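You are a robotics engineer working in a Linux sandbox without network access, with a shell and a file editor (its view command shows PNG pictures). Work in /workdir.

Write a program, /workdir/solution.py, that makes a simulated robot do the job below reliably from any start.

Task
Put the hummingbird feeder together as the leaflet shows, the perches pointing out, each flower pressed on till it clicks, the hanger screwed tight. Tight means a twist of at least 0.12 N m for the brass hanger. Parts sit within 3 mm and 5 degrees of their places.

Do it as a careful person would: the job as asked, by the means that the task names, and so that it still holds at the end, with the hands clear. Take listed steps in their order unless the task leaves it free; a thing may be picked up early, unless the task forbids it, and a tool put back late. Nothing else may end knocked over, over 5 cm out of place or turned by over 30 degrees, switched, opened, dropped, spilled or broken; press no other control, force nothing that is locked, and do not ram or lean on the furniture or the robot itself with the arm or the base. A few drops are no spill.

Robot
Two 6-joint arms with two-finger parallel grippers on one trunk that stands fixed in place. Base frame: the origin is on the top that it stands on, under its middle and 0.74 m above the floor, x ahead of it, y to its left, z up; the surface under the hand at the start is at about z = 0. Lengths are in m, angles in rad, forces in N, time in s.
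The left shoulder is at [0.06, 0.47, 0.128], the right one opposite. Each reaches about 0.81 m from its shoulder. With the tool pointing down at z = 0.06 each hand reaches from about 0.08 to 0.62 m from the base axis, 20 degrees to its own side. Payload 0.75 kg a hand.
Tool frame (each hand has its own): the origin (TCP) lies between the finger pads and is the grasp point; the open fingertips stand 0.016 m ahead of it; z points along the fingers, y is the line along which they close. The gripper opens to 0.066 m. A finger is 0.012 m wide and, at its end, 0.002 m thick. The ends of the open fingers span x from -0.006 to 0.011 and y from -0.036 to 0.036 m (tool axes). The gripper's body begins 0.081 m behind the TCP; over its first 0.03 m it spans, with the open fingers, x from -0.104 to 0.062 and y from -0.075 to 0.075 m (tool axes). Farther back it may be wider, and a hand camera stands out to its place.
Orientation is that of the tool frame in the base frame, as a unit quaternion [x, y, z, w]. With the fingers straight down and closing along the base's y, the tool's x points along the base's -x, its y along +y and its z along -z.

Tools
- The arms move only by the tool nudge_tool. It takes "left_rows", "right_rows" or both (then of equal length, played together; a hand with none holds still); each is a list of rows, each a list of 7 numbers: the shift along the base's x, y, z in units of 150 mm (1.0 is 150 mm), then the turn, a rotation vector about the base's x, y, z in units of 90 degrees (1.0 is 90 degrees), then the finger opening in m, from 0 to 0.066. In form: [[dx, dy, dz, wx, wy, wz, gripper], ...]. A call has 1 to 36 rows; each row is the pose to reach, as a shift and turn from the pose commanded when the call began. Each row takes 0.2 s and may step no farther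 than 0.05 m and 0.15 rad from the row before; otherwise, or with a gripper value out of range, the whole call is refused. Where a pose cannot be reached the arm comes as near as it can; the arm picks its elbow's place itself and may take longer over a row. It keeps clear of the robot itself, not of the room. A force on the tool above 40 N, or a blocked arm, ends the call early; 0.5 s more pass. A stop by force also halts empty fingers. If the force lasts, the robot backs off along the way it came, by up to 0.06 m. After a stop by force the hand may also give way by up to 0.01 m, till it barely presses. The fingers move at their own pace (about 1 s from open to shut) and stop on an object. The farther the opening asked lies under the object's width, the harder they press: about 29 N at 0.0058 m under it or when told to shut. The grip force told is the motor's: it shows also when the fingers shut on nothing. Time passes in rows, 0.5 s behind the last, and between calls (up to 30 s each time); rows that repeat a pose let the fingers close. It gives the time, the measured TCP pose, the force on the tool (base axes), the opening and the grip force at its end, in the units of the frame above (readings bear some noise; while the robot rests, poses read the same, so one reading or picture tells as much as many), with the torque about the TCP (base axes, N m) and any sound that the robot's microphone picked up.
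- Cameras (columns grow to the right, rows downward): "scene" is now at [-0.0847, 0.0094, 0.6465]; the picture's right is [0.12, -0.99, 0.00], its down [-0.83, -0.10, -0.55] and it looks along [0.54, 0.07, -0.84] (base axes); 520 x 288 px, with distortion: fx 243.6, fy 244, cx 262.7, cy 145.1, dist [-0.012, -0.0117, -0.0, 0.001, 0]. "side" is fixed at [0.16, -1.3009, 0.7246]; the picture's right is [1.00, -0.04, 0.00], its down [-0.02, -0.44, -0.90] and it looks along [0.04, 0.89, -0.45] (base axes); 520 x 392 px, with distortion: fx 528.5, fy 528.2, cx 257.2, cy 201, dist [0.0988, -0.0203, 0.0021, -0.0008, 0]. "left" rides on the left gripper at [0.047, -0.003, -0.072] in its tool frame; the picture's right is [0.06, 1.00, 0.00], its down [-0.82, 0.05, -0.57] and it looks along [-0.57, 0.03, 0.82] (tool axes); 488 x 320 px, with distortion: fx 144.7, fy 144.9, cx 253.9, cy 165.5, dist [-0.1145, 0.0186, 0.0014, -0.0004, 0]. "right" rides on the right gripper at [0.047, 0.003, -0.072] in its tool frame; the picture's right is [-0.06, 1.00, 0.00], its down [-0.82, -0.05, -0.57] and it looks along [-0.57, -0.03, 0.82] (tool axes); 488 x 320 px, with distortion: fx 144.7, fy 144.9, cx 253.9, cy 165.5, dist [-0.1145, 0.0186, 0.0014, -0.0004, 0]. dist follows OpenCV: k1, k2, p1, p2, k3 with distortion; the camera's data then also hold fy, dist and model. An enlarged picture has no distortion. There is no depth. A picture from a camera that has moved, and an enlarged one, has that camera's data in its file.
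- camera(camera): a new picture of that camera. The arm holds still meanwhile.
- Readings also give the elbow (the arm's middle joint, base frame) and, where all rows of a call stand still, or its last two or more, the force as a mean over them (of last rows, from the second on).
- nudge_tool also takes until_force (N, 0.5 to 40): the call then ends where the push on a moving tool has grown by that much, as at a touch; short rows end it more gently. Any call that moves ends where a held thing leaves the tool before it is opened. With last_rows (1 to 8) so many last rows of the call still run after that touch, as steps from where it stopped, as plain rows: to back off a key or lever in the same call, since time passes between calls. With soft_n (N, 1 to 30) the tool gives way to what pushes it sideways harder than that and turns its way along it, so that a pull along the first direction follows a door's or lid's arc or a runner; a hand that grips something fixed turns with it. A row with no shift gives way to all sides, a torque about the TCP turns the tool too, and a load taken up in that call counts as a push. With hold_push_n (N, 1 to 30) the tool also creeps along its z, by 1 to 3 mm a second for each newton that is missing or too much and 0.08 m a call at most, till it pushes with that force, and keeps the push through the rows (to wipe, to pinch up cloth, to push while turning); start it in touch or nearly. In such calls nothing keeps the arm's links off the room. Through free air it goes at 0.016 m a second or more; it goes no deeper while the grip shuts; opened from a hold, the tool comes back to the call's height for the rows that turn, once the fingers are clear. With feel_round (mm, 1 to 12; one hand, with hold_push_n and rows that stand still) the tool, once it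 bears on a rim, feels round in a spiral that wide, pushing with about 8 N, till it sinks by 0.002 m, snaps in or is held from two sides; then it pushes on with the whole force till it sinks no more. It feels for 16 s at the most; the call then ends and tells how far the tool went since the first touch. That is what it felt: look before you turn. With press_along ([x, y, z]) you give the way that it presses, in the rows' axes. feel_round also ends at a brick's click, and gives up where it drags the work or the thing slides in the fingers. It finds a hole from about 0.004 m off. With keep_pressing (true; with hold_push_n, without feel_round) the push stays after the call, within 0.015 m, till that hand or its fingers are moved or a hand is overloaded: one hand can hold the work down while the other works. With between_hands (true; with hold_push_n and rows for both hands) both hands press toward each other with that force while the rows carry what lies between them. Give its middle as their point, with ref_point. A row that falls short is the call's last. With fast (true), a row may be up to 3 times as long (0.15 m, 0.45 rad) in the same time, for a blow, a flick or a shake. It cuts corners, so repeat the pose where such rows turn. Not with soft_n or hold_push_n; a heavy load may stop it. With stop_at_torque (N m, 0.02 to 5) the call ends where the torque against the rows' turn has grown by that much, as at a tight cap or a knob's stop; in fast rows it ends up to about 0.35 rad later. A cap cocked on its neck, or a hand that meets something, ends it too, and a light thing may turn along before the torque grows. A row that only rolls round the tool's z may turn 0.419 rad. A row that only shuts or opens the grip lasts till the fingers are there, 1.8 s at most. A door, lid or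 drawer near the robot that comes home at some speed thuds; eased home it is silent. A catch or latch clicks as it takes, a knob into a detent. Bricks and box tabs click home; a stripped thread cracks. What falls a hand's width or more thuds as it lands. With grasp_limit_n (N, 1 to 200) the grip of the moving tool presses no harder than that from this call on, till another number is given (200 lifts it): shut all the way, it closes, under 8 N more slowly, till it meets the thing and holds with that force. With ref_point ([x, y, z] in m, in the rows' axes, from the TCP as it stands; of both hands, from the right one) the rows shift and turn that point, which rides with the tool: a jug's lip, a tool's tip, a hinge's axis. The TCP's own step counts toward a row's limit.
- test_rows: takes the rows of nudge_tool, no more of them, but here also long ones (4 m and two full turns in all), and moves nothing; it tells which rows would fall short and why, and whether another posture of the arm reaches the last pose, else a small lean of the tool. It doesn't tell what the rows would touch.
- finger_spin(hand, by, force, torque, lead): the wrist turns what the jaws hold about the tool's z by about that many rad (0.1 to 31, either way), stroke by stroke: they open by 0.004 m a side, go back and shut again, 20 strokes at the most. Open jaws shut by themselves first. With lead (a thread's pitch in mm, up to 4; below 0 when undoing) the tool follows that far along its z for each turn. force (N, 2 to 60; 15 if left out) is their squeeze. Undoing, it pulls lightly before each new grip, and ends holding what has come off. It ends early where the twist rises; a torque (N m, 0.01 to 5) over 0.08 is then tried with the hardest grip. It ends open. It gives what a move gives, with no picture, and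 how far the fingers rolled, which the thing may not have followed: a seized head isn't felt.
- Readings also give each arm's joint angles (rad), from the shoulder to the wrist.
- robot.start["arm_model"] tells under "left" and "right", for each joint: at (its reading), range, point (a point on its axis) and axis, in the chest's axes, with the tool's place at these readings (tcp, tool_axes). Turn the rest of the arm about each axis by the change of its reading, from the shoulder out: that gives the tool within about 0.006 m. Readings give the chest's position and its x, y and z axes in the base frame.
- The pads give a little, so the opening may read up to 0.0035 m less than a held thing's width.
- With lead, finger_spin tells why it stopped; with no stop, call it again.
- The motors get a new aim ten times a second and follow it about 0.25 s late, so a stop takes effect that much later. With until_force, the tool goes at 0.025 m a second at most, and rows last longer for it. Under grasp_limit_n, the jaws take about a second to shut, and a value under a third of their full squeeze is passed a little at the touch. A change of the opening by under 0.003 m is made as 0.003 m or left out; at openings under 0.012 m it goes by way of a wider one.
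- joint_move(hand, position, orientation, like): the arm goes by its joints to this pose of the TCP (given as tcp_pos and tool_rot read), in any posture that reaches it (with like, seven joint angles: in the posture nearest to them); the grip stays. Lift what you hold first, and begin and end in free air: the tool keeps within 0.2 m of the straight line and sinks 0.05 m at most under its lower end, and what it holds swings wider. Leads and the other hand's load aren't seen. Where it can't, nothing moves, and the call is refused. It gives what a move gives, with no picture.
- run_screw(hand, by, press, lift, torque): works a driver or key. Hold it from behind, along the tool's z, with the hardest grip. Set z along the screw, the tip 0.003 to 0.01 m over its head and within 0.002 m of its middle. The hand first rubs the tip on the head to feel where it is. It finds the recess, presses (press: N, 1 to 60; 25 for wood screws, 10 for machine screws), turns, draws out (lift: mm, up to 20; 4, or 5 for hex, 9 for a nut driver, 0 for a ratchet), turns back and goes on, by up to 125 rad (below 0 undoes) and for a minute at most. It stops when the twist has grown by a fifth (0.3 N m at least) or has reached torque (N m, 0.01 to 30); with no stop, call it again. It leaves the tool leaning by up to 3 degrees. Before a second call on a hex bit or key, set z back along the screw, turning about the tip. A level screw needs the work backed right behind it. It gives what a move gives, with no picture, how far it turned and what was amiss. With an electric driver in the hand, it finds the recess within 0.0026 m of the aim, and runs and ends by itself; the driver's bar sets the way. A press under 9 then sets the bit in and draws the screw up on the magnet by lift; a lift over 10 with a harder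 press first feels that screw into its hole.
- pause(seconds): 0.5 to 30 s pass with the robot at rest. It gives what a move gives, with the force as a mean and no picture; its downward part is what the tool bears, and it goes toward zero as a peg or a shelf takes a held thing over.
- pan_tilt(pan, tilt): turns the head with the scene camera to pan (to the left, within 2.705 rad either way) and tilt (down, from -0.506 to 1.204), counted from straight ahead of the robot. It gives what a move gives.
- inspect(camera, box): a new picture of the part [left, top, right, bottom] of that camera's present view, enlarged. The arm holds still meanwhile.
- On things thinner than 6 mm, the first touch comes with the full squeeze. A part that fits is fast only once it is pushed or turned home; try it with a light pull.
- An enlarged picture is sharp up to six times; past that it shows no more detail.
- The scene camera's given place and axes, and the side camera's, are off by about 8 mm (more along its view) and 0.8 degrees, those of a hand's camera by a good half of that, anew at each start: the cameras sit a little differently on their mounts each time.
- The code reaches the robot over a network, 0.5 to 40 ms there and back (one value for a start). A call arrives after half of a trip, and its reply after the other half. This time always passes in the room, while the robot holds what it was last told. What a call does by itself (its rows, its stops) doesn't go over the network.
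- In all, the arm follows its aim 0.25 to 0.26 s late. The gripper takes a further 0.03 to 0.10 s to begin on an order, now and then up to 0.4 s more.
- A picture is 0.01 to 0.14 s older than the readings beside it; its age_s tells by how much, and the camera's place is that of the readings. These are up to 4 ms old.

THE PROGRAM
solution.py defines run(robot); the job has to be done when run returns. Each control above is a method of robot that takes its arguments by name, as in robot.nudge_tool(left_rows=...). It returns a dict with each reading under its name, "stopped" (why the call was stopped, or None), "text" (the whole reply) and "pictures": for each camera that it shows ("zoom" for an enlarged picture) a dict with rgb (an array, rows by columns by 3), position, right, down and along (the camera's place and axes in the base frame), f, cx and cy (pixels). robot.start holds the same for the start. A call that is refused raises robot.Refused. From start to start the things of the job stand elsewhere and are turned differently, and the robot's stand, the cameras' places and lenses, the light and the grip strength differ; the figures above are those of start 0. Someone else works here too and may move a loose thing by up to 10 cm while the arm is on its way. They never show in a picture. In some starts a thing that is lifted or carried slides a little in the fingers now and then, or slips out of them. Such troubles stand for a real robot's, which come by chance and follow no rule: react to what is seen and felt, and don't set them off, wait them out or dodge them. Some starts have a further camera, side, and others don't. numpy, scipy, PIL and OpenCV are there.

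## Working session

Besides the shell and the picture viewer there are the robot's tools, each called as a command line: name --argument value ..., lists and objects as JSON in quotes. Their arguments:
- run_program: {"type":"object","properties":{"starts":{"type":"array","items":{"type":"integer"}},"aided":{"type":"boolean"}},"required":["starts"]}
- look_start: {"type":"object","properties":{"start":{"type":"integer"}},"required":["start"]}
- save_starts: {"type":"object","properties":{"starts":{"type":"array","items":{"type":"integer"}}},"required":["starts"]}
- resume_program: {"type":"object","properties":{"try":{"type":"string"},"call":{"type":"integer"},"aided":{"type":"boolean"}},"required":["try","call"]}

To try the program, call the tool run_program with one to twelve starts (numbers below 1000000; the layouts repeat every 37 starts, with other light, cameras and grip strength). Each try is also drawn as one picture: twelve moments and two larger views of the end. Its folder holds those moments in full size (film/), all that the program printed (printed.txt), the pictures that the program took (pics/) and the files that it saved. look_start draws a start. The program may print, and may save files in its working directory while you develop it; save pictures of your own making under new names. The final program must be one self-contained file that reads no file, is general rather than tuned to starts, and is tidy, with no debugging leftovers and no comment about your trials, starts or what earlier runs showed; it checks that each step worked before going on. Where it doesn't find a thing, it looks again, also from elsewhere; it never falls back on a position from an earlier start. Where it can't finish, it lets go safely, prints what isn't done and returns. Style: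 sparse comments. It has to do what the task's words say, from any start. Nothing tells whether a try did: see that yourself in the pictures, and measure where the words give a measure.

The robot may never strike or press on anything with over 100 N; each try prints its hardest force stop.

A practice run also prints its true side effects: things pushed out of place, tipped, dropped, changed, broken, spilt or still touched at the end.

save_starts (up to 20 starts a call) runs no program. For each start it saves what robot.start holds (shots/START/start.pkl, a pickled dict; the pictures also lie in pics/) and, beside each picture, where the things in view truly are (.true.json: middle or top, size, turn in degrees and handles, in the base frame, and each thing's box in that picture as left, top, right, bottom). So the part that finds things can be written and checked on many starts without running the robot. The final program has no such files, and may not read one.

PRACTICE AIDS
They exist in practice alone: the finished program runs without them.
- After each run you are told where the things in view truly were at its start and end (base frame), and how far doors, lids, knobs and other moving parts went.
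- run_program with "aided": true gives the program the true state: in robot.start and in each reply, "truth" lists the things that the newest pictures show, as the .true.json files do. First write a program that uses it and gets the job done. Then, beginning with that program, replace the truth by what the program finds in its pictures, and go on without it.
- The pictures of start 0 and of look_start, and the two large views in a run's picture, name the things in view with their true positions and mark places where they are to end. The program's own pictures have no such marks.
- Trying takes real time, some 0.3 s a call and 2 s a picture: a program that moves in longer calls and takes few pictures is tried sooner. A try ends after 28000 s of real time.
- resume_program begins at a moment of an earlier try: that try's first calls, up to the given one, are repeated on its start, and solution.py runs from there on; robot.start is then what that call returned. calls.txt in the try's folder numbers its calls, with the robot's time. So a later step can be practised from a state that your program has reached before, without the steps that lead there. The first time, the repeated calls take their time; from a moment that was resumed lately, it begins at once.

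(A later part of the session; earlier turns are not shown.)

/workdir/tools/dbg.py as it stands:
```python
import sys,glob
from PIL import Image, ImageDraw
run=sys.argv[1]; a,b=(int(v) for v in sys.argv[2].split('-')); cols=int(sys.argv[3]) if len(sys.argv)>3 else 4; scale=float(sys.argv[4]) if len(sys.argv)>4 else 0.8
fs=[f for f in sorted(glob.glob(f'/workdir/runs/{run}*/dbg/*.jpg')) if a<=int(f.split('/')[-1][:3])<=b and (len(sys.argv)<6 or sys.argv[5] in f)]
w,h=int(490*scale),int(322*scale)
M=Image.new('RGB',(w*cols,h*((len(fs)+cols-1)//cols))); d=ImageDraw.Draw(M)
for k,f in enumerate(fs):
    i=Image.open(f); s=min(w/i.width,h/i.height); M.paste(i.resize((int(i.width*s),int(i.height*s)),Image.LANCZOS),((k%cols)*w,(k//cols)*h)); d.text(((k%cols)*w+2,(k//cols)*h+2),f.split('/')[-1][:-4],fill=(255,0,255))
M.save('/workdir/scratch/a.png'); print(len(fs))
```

```bash
cd /workdir; for s in 1 2 3; do echo == $s; grep -E "TRUTH|Trying|confirm|CHECK|>>|No |site|calibrated" runs/023_start$s/printed.txt | cut -c1-200; done; ls runs/023_start1 runs/023_start1/film; ls pics start0/pics scratch | head -120
```

```text
== 1
[  29    34] calibrated left [ 1.1  0.2  0.1 -3.1 -1.1 -0.6] [257.6  96.2   0. ] tilt 0@0 yaw -11 misfits [0.9 1.9 1.3 1.4 0.8 0.8 1.1] mount [-1.8 -1.3  2.2  0.   0.5 -0. ]
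[  29    34] site [256.6  94.3 -11.8] tilt 0@-55 yaw -11 -> [230.  90.   0.] tilt 0@0 yaw -41
[  67    85] calibrated right [-0.3  0.3 -0.1  0.3  0.7  2.3] [229.3  88.5   0.1] tilt 0@-103 yaw -41 misfits [1.1 1.8 1.2 2.  1.2 1.1 2.4] mount [-2.3 -1.4 -5.6  0.4  0.1  0.2]
[  77    96] CHECKPOINT prepared call 77 t 96.4
[ 113   129]   confirm perch True real 148
[ 145   164]   confirm perch True real 186
[ 173   196]   confirm perch True real 216
[ 203   237]   confirm perch True real 262
[ 206   246] CHECKPOINT perch call 206 t 246.5
[ 207   246] TRUTH nectar basin r 0.0 at 40.0 z 47 [0.0, 0.094] yaw -45.0 tilt 0
[ 207   246] TRUTH feeder perch r 96.5 at 0.0 z 16 [0.006, 0.025] yaw 0.0 tilt 5
[ 207   246] TRUTH feeder perch r 96.5 at 0.0 z 16 [0.006, 0.025] yaw 0.0 tilt 5
[ 207   246] TRUTH feeder perch r 96.5 at 0.0 z 16 [0.006, 0.025] yaw 0.0 tilt 5
[ 207   246] TRUTH feeder perch r 95.9 at 0.5 z 16 [0.006, 0.025] yaw 0.0 tilt 5
No gasket sits well on the seat.
[ 238   279]   confirm gasket False real 313
No gasket sits well on the seat.
[ 275   320]   confirm gasket False real 373
[ 326   373]   confirm gasket True real 455
[ 328   378] CHECKPOINT gasket call 328 t 377.9
[ 329   378] TRUTH nectar basin r 0.0 at 40.0 z 47 [0.0, 0.094] yaw -45.0 tilt 0
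[ 329   378] TRUTH feeder perch r 96.5 at 0.0 z 16 [0.006, 0.025] yaw 0.0 tilt 5
[ 329   378] TRUTH feeder perch r 97.3 at 0.4 z 16 [0.006, 0.025] yaw 0.0 tilt 5
[ 329   378] TRUTH feeder perch r 95.9 at 0.5 z 16 [0.006, 0.025] yaw 0.0 tilt 5
[ 329   378] TRUTH feeder perch r 96.7 at 0.9 z 16 [0.006, 0.025] yaw 0.0 tilt 5
[ 329   378] TRUTH basin gasket r 1.0 at 40.0 z 27 [0.022, 0.033] yaw -11.0 tilt 0
[ 372   418]   confirm cover True real 531
[ 374   424] CHECKPOINT cover call 374 t 423.6
[ 375   424] TRUTH nectar basin r 0.0 at 40.0 z 47 [0.0, 0.094] yaw -45.0 tilt 0
[ 375   424] TRUTH feeder perch r 97.3 at 0.4 z 16 [0.006, 0.025] yaw 0.0 tilt 5
[ 375   424] TRUTH feeder perch r 96.7 at 0.9 z 16 [0.006, 0.025] yaw 0.0 tilt 5
[ 375   424] TRUTH feeder perch r 96.5 at 0.0 z 16 [0.006, 0.025] yaw 0.0 tilt 5
[ 375   424] TRUTH feeder perch r 95.9 at 0.5 z 16 [0.006, 0.025] yaw 0.0 tilt 5
[ 375   424] TRUTH basin gasket r 1.0 at 40.0 z 27 [0.022, 0.033] yaw -5.0 tilt 0
[ 375   424] TRUTH feeder cover r 1.0 at 40.0 z 44 [0.027, 0.061] yaw -44.0 tilt 0
[ 408   455]   confirm bee guard True real 586
Trying again: the right arm was stopped: it fell short
[ 453   511]   confirm bee guard True real 666
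No bee guard sits well on the seat.
[ 504   567]   confirm bee guard False real 759
No bee guard sits well on the seat.
[ 528   602]   confirm bee guard False real 816
== 2
[  29    36] calibrated left [ 1.2  0.2  0.5 -4.6  1.1 -3.6] [222.3  96.4   0. ] tilt 0@0 yaw 49 misfits [1.4 2.8 1.2 2.1 5.4 2.2 2.5] mount [-1.4  2.3  6.  -0.5  0.3 -0.1]
[  29    36] site [223.2  87.6 -10.1] tilt 0@70 yaw 49 -> [240.  90.   0.] tilt 0@0 yaw 49
[  66    86] calibrated right [ 0.1 -0.2  0.3  1.2 -1.  -2.7] [242.7  94.7  -0.6] tilt 1@126 yaw 52 misfits [3.5 2.1 2.2 2.5 9.2 2.6 2.3] mount [-0.6 -4.1  8.1 -0.5 -0.1  0.2]
[  76    97] CHECKPOINT prepared call 76 t 97.3
[ 116   139]   confirm perch True real 159
[ 143   180]   confirm perch True real 197
[ 176   218]   confirm perch True real 232
[ 206   253]   confirm perch True real 273
[ 208   258] CHECKPOINT perch call 208 t 257.6
[ 209   258] TRUTH nectar basin r 0.0 at 40.0 z 47 [0.0, 0.094] yaw -45.0 tilt 0
[ 209   258] TRUTH feeder perch r 96.7 at 0.9 z 16 [0.006, 0.025] yaw 0.0 tilt 5
[ 209   258] TRUTH feeder perch r 97.3 at 0.4 z 16 [0.008, 0.024] yaw 0.0 tilt 0
[ 209   258] TRUTH feeder perch r 96.5 at 0.0 z 16 [0.007, 0.025] yaw 0.0 tilt 3
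[ 209   258] TRUTH feeder perch r 95.9 at 0.5 z 16 [0.006, 0.025] yaw 0.0 tilt 5
[ 261   308]   confirm gasket True real 353
[ 263   312] CHECKPOINT gasket call 263 t 312.4
[ 264   312] TRUTH nectar basin r 0.0 at 40.0 z 47 [0.0, 0.094] yaw -45.0 tilt 0
[ 264   312] TRUTH feeder perch r 96.7 at 0.9 z 16 [0.006, 0.025] yaw 0.0 tilt 5
[ 264   312] TRUTH feeder perch r 97.3 at 0.4 z 16 [0.007, 0.025] yaw 0.0 tilt 3
[ 264   312] TRUTH feeder perch r 96.5 at 0.0 z 16 [0.006, 0.025] yaw 0.0 tilt 5
[ 264   312] TRUTH feeder perch r 95.9 at 0.5 z 16 [0.006, 0.025] yaw 0.0 tilt 5
[ 264   312] TRUTH basin gasket r 0.0 at 40.0 z 27 [0.022, 0.033] yaw -30.0 tilt 0
[ 303   358]   confirm cover True real 452
[ 305   363] CHECKPOINT cover call 305 t 363.1
[ 306   363] TRUTH nectar basin r 0.0 at 39.0 z 47 [0.0, 0.094] yaw -45.0 tilt 0
[ 306   363] TRUTH feeder perch r 97.5 at 0.2 z 16 [0.006, 0.025] yaw 0.0 tilt 5
[ 306   363] TRUTH feeder perch r 96.7 at -0.1 z 16 [0.006, 0.025] yaw 0.0 tilt 5
[ 306   363] TRUTH feeder perch r 96.0 at 0.3 z 16 [0.006, 0.025] yaw 0.0 tilt 5
[ 306   363] TRUTH feeder perch r 96.8 at 0.7 z 16 [0.006, 0.025] yaw 0.0 tilt 5
[ 306   363] TRUTH basin gasket r 1.0 at 39.0 z 27 [0.022, 0.033] yaw -31.0 tilt 0
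[ 306   363] TRUTH feeder cover r 0.0 at 39.0 z 44 [0.027, 0.061] yaw -45.0 tilt 0
Trying again: the bee guard is not where it was
Trying again: the bee guard sits badly in the fingers
[ 393   475]   confirm bee guard True real 613
Trying again: the bee guard is not where it was
Trying again: the bee guard is not where it was
Trying again: the bee guard is not where it was
== 3
[  29    32] calibrated right [-0.8 -0.2  0.   0.6 -0.4  1.1] [256.   -1.8   0. ] tilt 0@0 yaw -3 misfits [0.9 0.5 2.  2.6 1.4 2.3 2.8] mount [ 4.4  1.3  1.6  0.4 -0.1 -0.2]
[  29    32] site [255.3  -7.7  -8. ] tilt 0@144 yaw -3 -> [180.   0.   0.] tilt 0@0 yaw 42
[  71    87] calibrated left [ 0.1  0.5 -0.4 -2.8  1.8  0.2] [178.2  15.8  -0.9] tilt 1@-114 yaw 44 misfits [1.8 2.6 2.4 1.7 2.5 1.2 4.6] mount [-1.1  4.  -1.3 -0.2  0.5  0.3]
[  82   100] CHECKPOINT prepared call 82 t 100.1
[ 118   134]   confirm perch True real 148
Trying again: the left arm was stopped: it fell short
[ 196   234]   confirm perch True real 251
[ 231   275]   confirm perch True real 306
Trying again: the fingers did not get the perch
[ 263   309]    >> nudge_tool left hand out of reach, approached as far as the arm can: row 3 (row 3: the arm would meet the robot's body; short by 0.007 m and 0.0 rad)
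Trying again: the left arm was stopped: it fell short
[ 316   359]   confirm perch True real 408
[ 319   366] CHECKPOINT perch call 319 t 365.6
[ 320   366] TRUTH nectar basin r 0.0 at -44.0 z 47 [0.0, 0.094] yaw -45.0 tilt 0
[ 320   366] TRUTH feeder perch r 96.9 at -0.3 z 16 [0.008, 0.024] yaw 0.0 tilt 0
[ 320   366] TRUTH feeder perch r 96.9 at -0.3 z 16 [0.006, 0.025] yaw -1.0 tilt 5
[ 320   366] TRUTH feeder perch r 96.2 at -0.7 z 16 [0.007, 0.025] yaw 0.0 tilt 3
[ 320   366] TRUTH feeder perch r 96.2 at -0.7 z 16 [0.006, 0.025] yaw 0.0 tilt 5
[ 359   401]   confirm gasket True real 463
[ 362   409] CHECKPOINT gasket call 362 t 408.7
[ 363   409] TRUTH nectar basin r 0.0 at -44.0 z 47 [0.0, 0.094] yaw -45.0 tilt 0
[ 363   409] TRUTH feeder perch r 96.9 at -0.3 z 16 [0.007, 0.024] yaw 0.0 tilt 1
[ 363   409] TRUTH feeder perch r 96.9 at -0.3 z 16 [0.006, 0.025] yaw 0.0 tilt 5
[ 363   409] TRUTH feeder perch r 96.2 at -0.7 z 16 [0.006, 0.025] yaw 0.0 tilt 4
[ 363   409] TRUTH feeder perch r 96.9 at -0.3 z 16 [0.006, 0.025] yaw 0.0 tilt 5
[ 363   409] TRUTH basin gasket r 0.0 at -44.0 z 27 [0.022, 0.033] yaw 29.0 tilt 0
[ 396   441]   confirm cover True real 528
[ 398   447] CHECKPOINT cover call 398 t 446.7
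[ 399   447] TRUTH nectar basin r 0.0 at -44.0 z 47 [0.0, 0.094] yaw -45.0 tilt 0
[ 399   447] TRUTH feeder perch r 96.2 at -0.7 z 16 [0.007, 0.025] yaw 0.0 tilt 3
[ 399   447] TRUTH feeder perch r 96.9 at -0.3 z 16 [0.006, 0.025] yaw 0.0 tilt 5
[ 399   447] TRUTH feeder perch r 96.2 at -0.7 z 16 [0.006, 0.025] yaw 0.0 tilt 5
[ 399   447] TRUTH feeder perch r 96.9 at -0.3 z 16 [0.006, 0.025] yaw 0.0 tilt 5
[ 399   447] TRUTH basin gasket r 1.0 at -44.0 z 27 [0.022, 0.033] yaw 32.0 tilt 0
[ 399   447] TRUTH feeder cover r 0.0 at -44.0 z 44 [0.027, 0.061] yaw -45.0 tilt 0
[ 432   479]   confirm bee guard True real 582
[ 455   509]   confirm bee guard True real 633
Trying again: the right arm cannot reach [ 334. -142.   61.]
No bee guard sits well on the seat.
[ 497   562]   confirm bee guard False real 709
runs/023_start1:
calls.txt
dbg
film
film.png
pics
printed.txt
solution.py

runs/023_start1/film:
00_0s.png
01_19s.png
02_55s.png
03_82s.png
04_122s.png
05_154s.png
06_219s.png
07_260s.png
08_360s.png
09_424s.png
10_553s.png
11_603s.png
pics:

scratch:
a.png
an1.py
b.png
base.py
basin_views.pkl
basin_views2.pkl
basin_views3.pkl
c.png
ck
dev_arm.py
exp.py
exp_keep.py
exp_keep2.py
exp_main.py
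exp_survey.py
fit_arm.py
fit_basin.py
fit_basin2.py
fit_basin3.py
fit_fing.py
fit_fing2.py
fit_parts.py
k1.py
k2.py
k3.py
keepS.pkl
o.txt
t1.py
t10.py
t11.py
t12.py
t13.py
t2.py
t3.py
t4.py
t5.py
t6.py
t7.py
t8.py
t9.py
tops.pkl

start0/pics:
000_left.json
000_left.png
000_right.json
000_right.png
000_scene.json
000_scene.png
000_side.json
000_side.png
```

View /workdir/runs/023_start0/film.png

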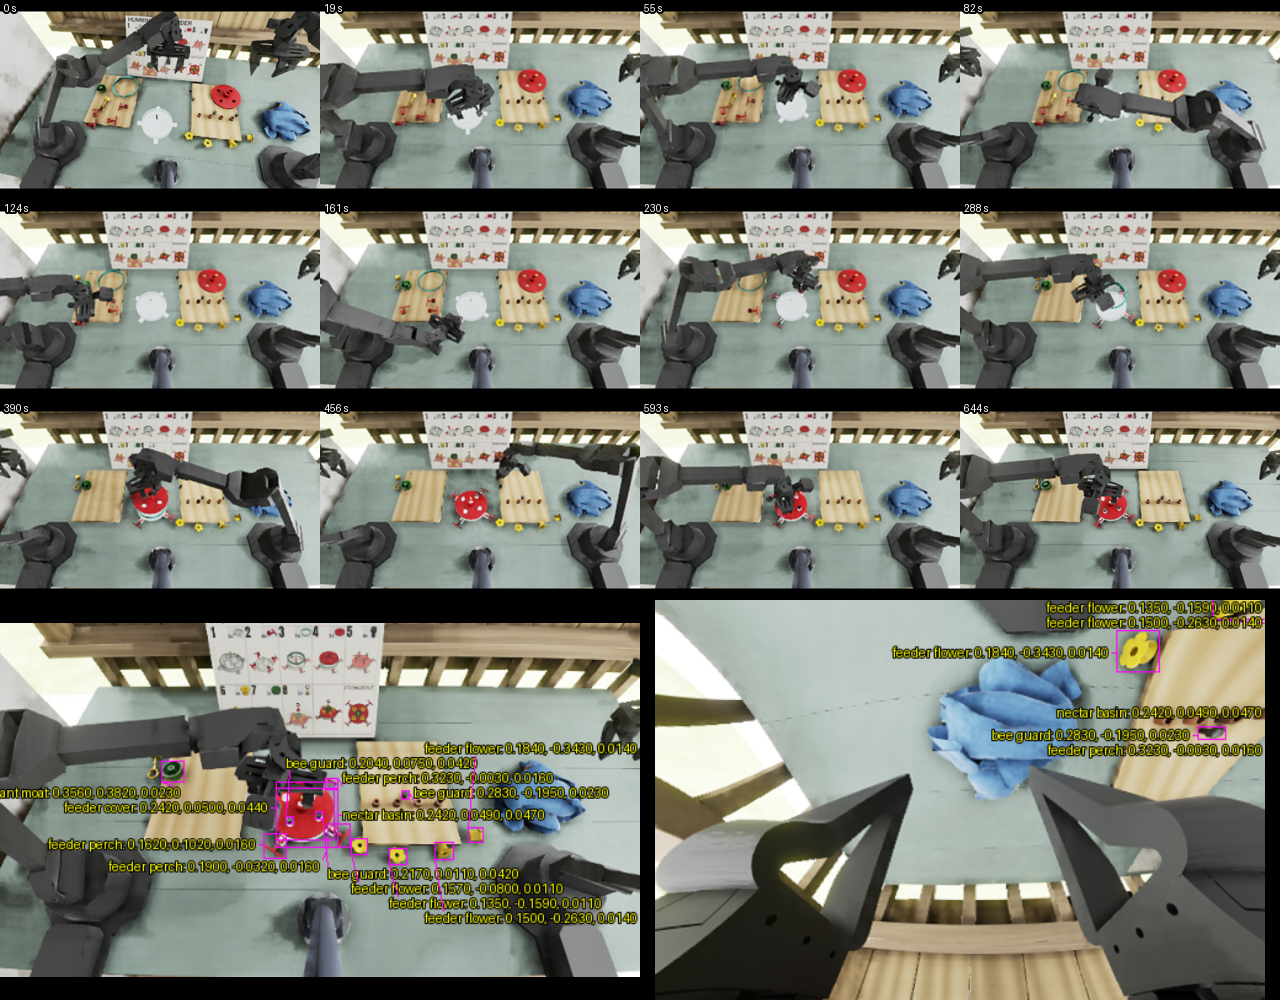

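```bash
cd /workdir; python3 tools/dbg.py 023_start0 77-114 5 0.7 guard; tail -5 runs/023_start0/calls.txt; cat tools/draw.py
```

```text
25
565 640.1 s nudge_tool
566 641.0 s nudge_tool
567 642.3 s nudge_tool
568 644.0 s nudge_tool
569 644.0 s inspect
from PIL import Image
def sheet(ims,out,cols=4,scale=1.0,labels=None):
    ims=[cv2.resize(np.ascontiguousarray(i),None,fx=scale,fy=scale,interpolation=cv2.INTER_CUBIC if scale>1 else cv2.INTER_AREA) for i in ims]
    w=max(i.shape[1] for i in ims);h=max(i.shape[0] for i in ims)
    M=np.zeros((h*((len(ims)+cols-1)//cols),w*cols,3),np.uint8)
    for k,i in enumerate(ims):
        y,x=(k//cols)*h,(k%cols)*w
        M[y:y+i.shape[0],x:x+i.shape[1]]=i
        cv2.putText(M,str(labels[k] if labels else k),(x+2,y+12),cv2.FONT_HERSHEY_SIMPLEX,0.45,(255,0,255),1)
    Image.fromarray(M).save(out)
def draw(pic,model,W,scale=1,im=None,col=(0,255,0)):
    if im is None: im=cv2.resize(pic.rgb,None,fx=scale,fy=scale,interpolation=cv2.INTER_CUBIC)
    l=Outline(pic,model,W,spacing=5)
    for (u,v),o in zip(l.uv,l.outer):
        cv2.circle(im,(int(round(((u+.5)*scale-.5)*16)),int(round(((v+.5)*scale-.5)*16))),10,(0,0,255) if o else col,-1,cv2.LINE_AA,4)
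    return im
```

View /workdir/scratch/a.png

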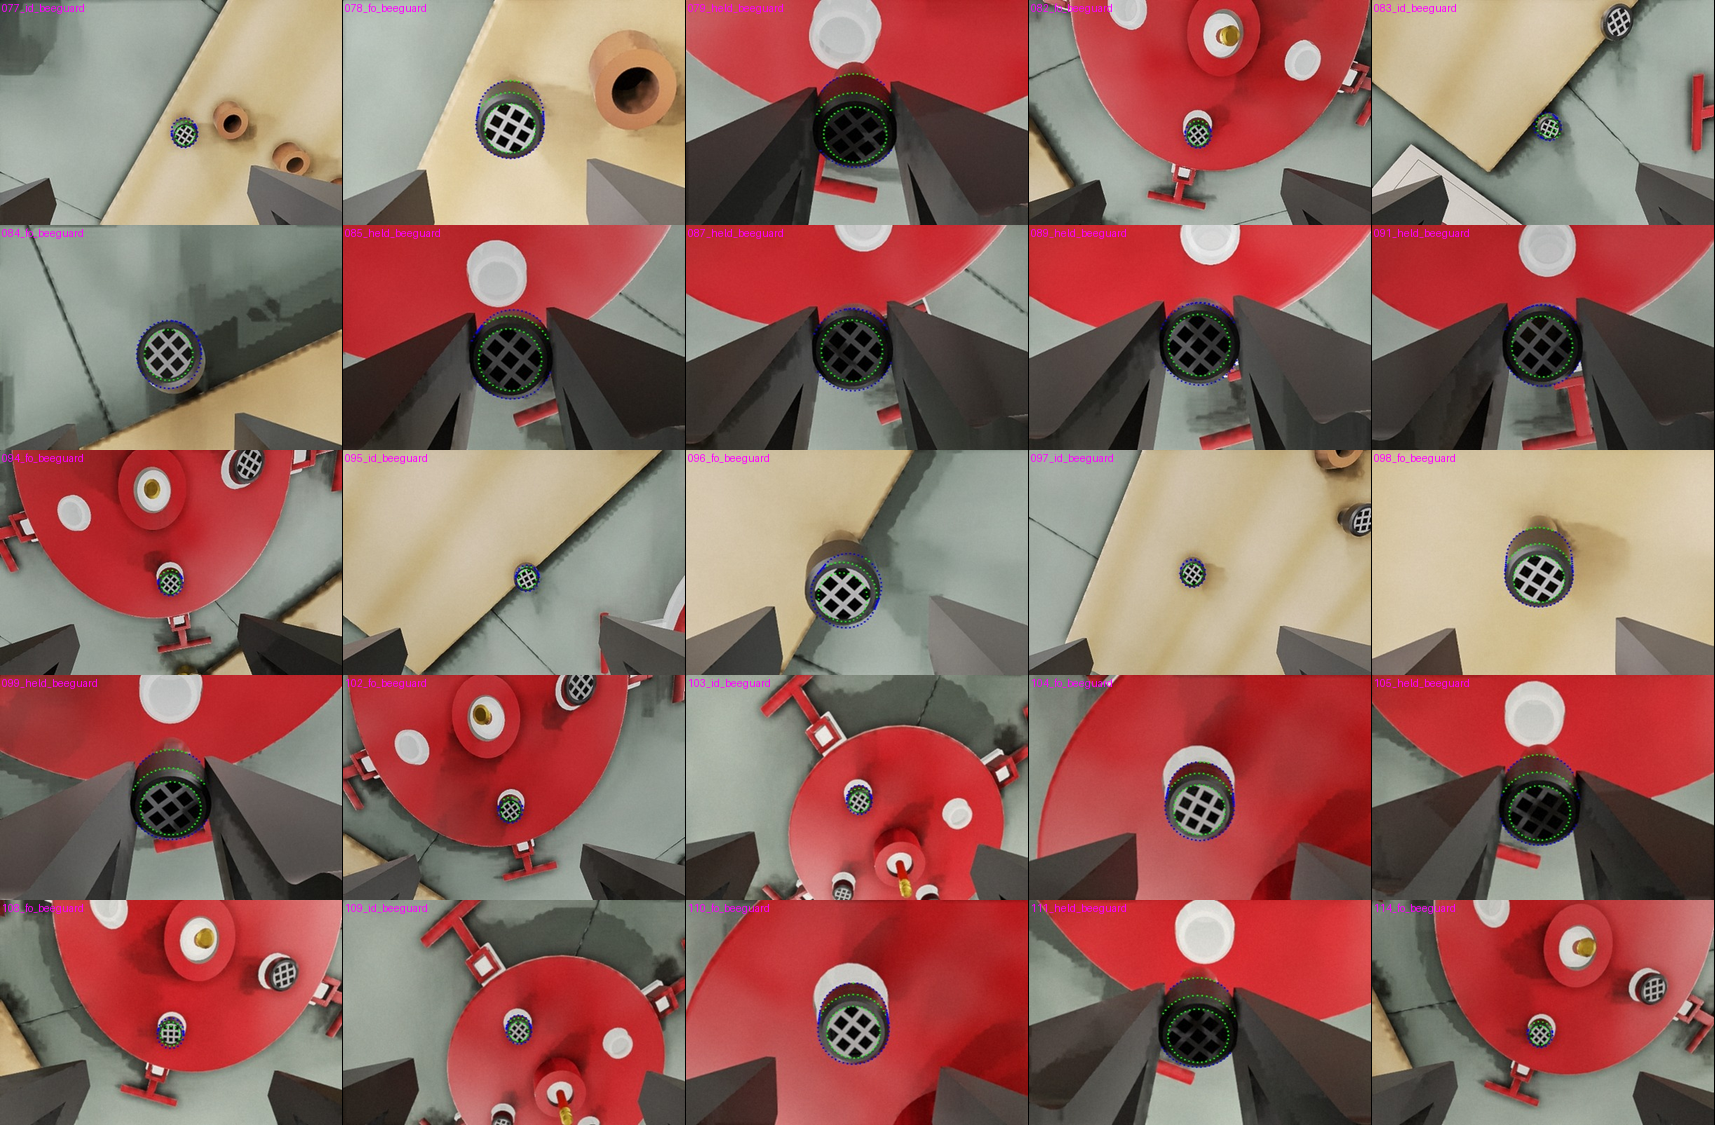

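```bash
cd /workdir; grep -n -B7 -A2 "fell short" runs/023_start1/printed.txt runs/023_start3/printed.txt | cut -d: -f2- | cut -c1-230 | sed 's/^runs[^ ]*txt-//' | head -60; grep -B9 "No gasket" runs/023_start1/printed.txt | cut -c1-330
```

```text
155-[ 408   455]   follow bee guard #84 score 0.98/0.93 share 0.68 [-1.2  0.3 -0.9 -0.5  1.2 -0.2]
156-[ 408   455]   confirm bee guard True real 586
157-[ 410   458] identify bee guard [396.7 -24.3] #85 score 0.86/0.94 share 1.00 [396.  -24.4   0.6] tilt 1@-163 yaw 0
158-[ 410   458]   grasp right goal_for width 14.9 pitch 0 tilt 1 side 257 skew [0. 0. 0.] tests 4
159-[ 412   461]   follow bee guard #86 score 0.98/0.91 share 1.00 [-0.4 -0.3  0.9 -0.   1.2  0.1]
160-[ 419   468]   picked gap 13.4 force 27.4
161-[ 419   468]   vantage [ 0.  0. 45.] tilt 1 side 157 at [262.9  59.5  58.7]
162:Trying again: the right arm was stopped: it fell short
163-[ 428   483]   set down [ 360.7 -300.1    1.3] tilt 1@-155 yaw -57
164-[ 430   485] identify bee guard [ 363.8 -298.4] #87 score 0.91/0.91 share 1.00 [ 362.3 -300.5    1.7] tilt 3@128 yaw 0
--
26-[ 118   134]   follow perch #28 score 0.96/0.90 share 0.94 [ 0.4 -0.4  0.3  0.1  1.9 -0.2]
27-[ 118   134]   confirm perch True real 148
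28-[ 120   138] identify perch [193.7 185.2] #29 score 1.00/0.85 share 1.00 [193.5 186.   12.1] tilt 1@176 yaw 90
29-[ 122   141]   grasp left goal_for width 14.7 pitch 0 tilt 1 side -90 skew [0. 0. 0.] tests 6
30-[ 125   147]   follow perch #30 score 0.97/0.80 share 0.84 [-0.7  1.  -2.1  1.6 -0.3  0.2]
31-[ 130   153]   picked gap 14.200000000000001 force 28.1
32-[ 132   153]   vantage [ 17.4 -17.9  45. ] tilt 1 side 134 at [236.8 -45.7  26.8]
33:Trying again: the left arm was stopped: it fell short
34-[ 141   170]   set down [335.5 421.3  -0.2] tilt 0@163 yaw -20
35-[ 143   172] identify perch [335.6 421.9] #31 score 0.93/0.92 share 1.00 [334.  422.5   1.7] tilt 1@-10 yaw -19
--
 the fingers did not get the perch
69-[ 254   294]   feeder #49 score 0.97/0.68 share 1.00 [179.4   3.9  -7.9] tilt 0@64 yaw 43
70-[ 254   294] survey #50
71-[ 256   299] identify perch [144.2 350.2] #51 score 0.79/0.39 share 1.00 [153.8 351.9  33. ] tilt 70@-156 yaw -163
72-[ 258   302]   grasp left aside width 14.7 pitch 24 tilt 48 side 33 skew [13.  0.  0.] tests 16
73-[ 261   306]   follow perch #52 score 0.62/0.20 share 0.82 [-0.1  0.2  2.   1.3  1.4  3.4]
 row 3 (row 3: the arm would meet the robot's body; short by 0.007 m and 0.0 rad)
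75:Trying again: the left arm was stopped: it fell short
76-[ 274   319]   feeder #53 score 0.98/0.67 share 1.00 [179.4   3.9  -7.8] tilt 0@78 yaw 43
77-[ 274   319] survey #54
[ 216   253]   follow gasket #50 score 0.93/0.83 share 0.77 [-0.4  0.3 -0.   0.  -0.7  0.1]
[ 223   260]   picked gap 6.4 force 27.1
[ 223   260]   vantage [ 0.  0. 86.] tilt 0 side 26 at [199.  151.   39.6]
[ 225   265]   held #51 score 0.99/0.95 share 0.61 hold moved [-0.   0.1  0.6] [ 0.  -0.1 -0.4]
[ 226   265]   feeder #52 score 0.90/0.65 share 0.61 [-0.8  0.  -0.7 -0.   0.3 -0. ]
[ 232   272]   lower [-0.9  1.8 10.9] [-0.4  0.5 11.1] [ 0.3 -0.3 11.3] ![-0.2  0.5  6.6]F2 ![-0.  -0.4  3.8]F2
[ 234   274]   seat ![-0.1 -0.4  2.9]F1 ![ 0.5 -0.8 -0. ]F9
[ 238   279]   feeder #53 score 0.91/0.61 share 0.65 [ 0.6  0.2 -2.1  0.6 -0.2  0. ]
[ 238   279]   follow gasket #54 score 1.00/0.82 share 0.98 [-0.6 -0.2  3.3 -0.2  1.  -0.1]
No gasket sits well on the seat.
--
[ 242   286]   follow gasket #56 score 0.77/0.51 share 0.77 [-0.1 -0.2 -1.4  0.4 -1.2  1.3]
[ 248   292]   picked gap 6.2 force 26.7
[ 248   292]   vantage [ 0.  0. 86.] tilt 0 side 31 at [193.6 148.   37. ]
[ 250   296]   held #57 score 0.98/0.97 share 0.62 hold moved [-0.   0.1 -0.6] [ 0.6 -0.2  0.1]
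[ 251   296]   feeder #58 score 0.91/0.64 share 0.64 [-0.9  0.6  2.1 -0.4  0.2 -0.3]
[ 269   314]   lower [-1.1  0.5 12.4] [-0.6  0.7 10.3] [ 0.7  1.1 10.8] [ 0.9 -0.2 12.9] [-0.4 -1.7 13.5] ![-0.1 -0.5  7.3]F9 ![-0.1 -0.4  7.3]F14 ![ 0.7  0.2 11.3]F-4 [ 0.7 -0.7 12.6] [ 0.1  0.6 11.4] [-0.8  0.9  9.9] [ 0.5 -0.3 11.9] [ 0.5 -0.7 12.8] ![-0.1  0.2  5.6]F4 ![ 0.1 -0.2  2.5]F3
[ 271   316]   seat ![ 0.1 -0.2  2.3]F4 ![-0.1 -0.2  0. ]F11
[ 275   320]   feeder #59 score 0.88/0.56 share 0.72 [ 2.1 -0.4 -1.1  0.3 -0.2  0.4]
[ 275   320]   follow gasket #60 score 1.00/0.84 share 0.98 [-0.8 -0.   3.   0.5  0.9 -0.2]
No gasket sits well on the seat.
```

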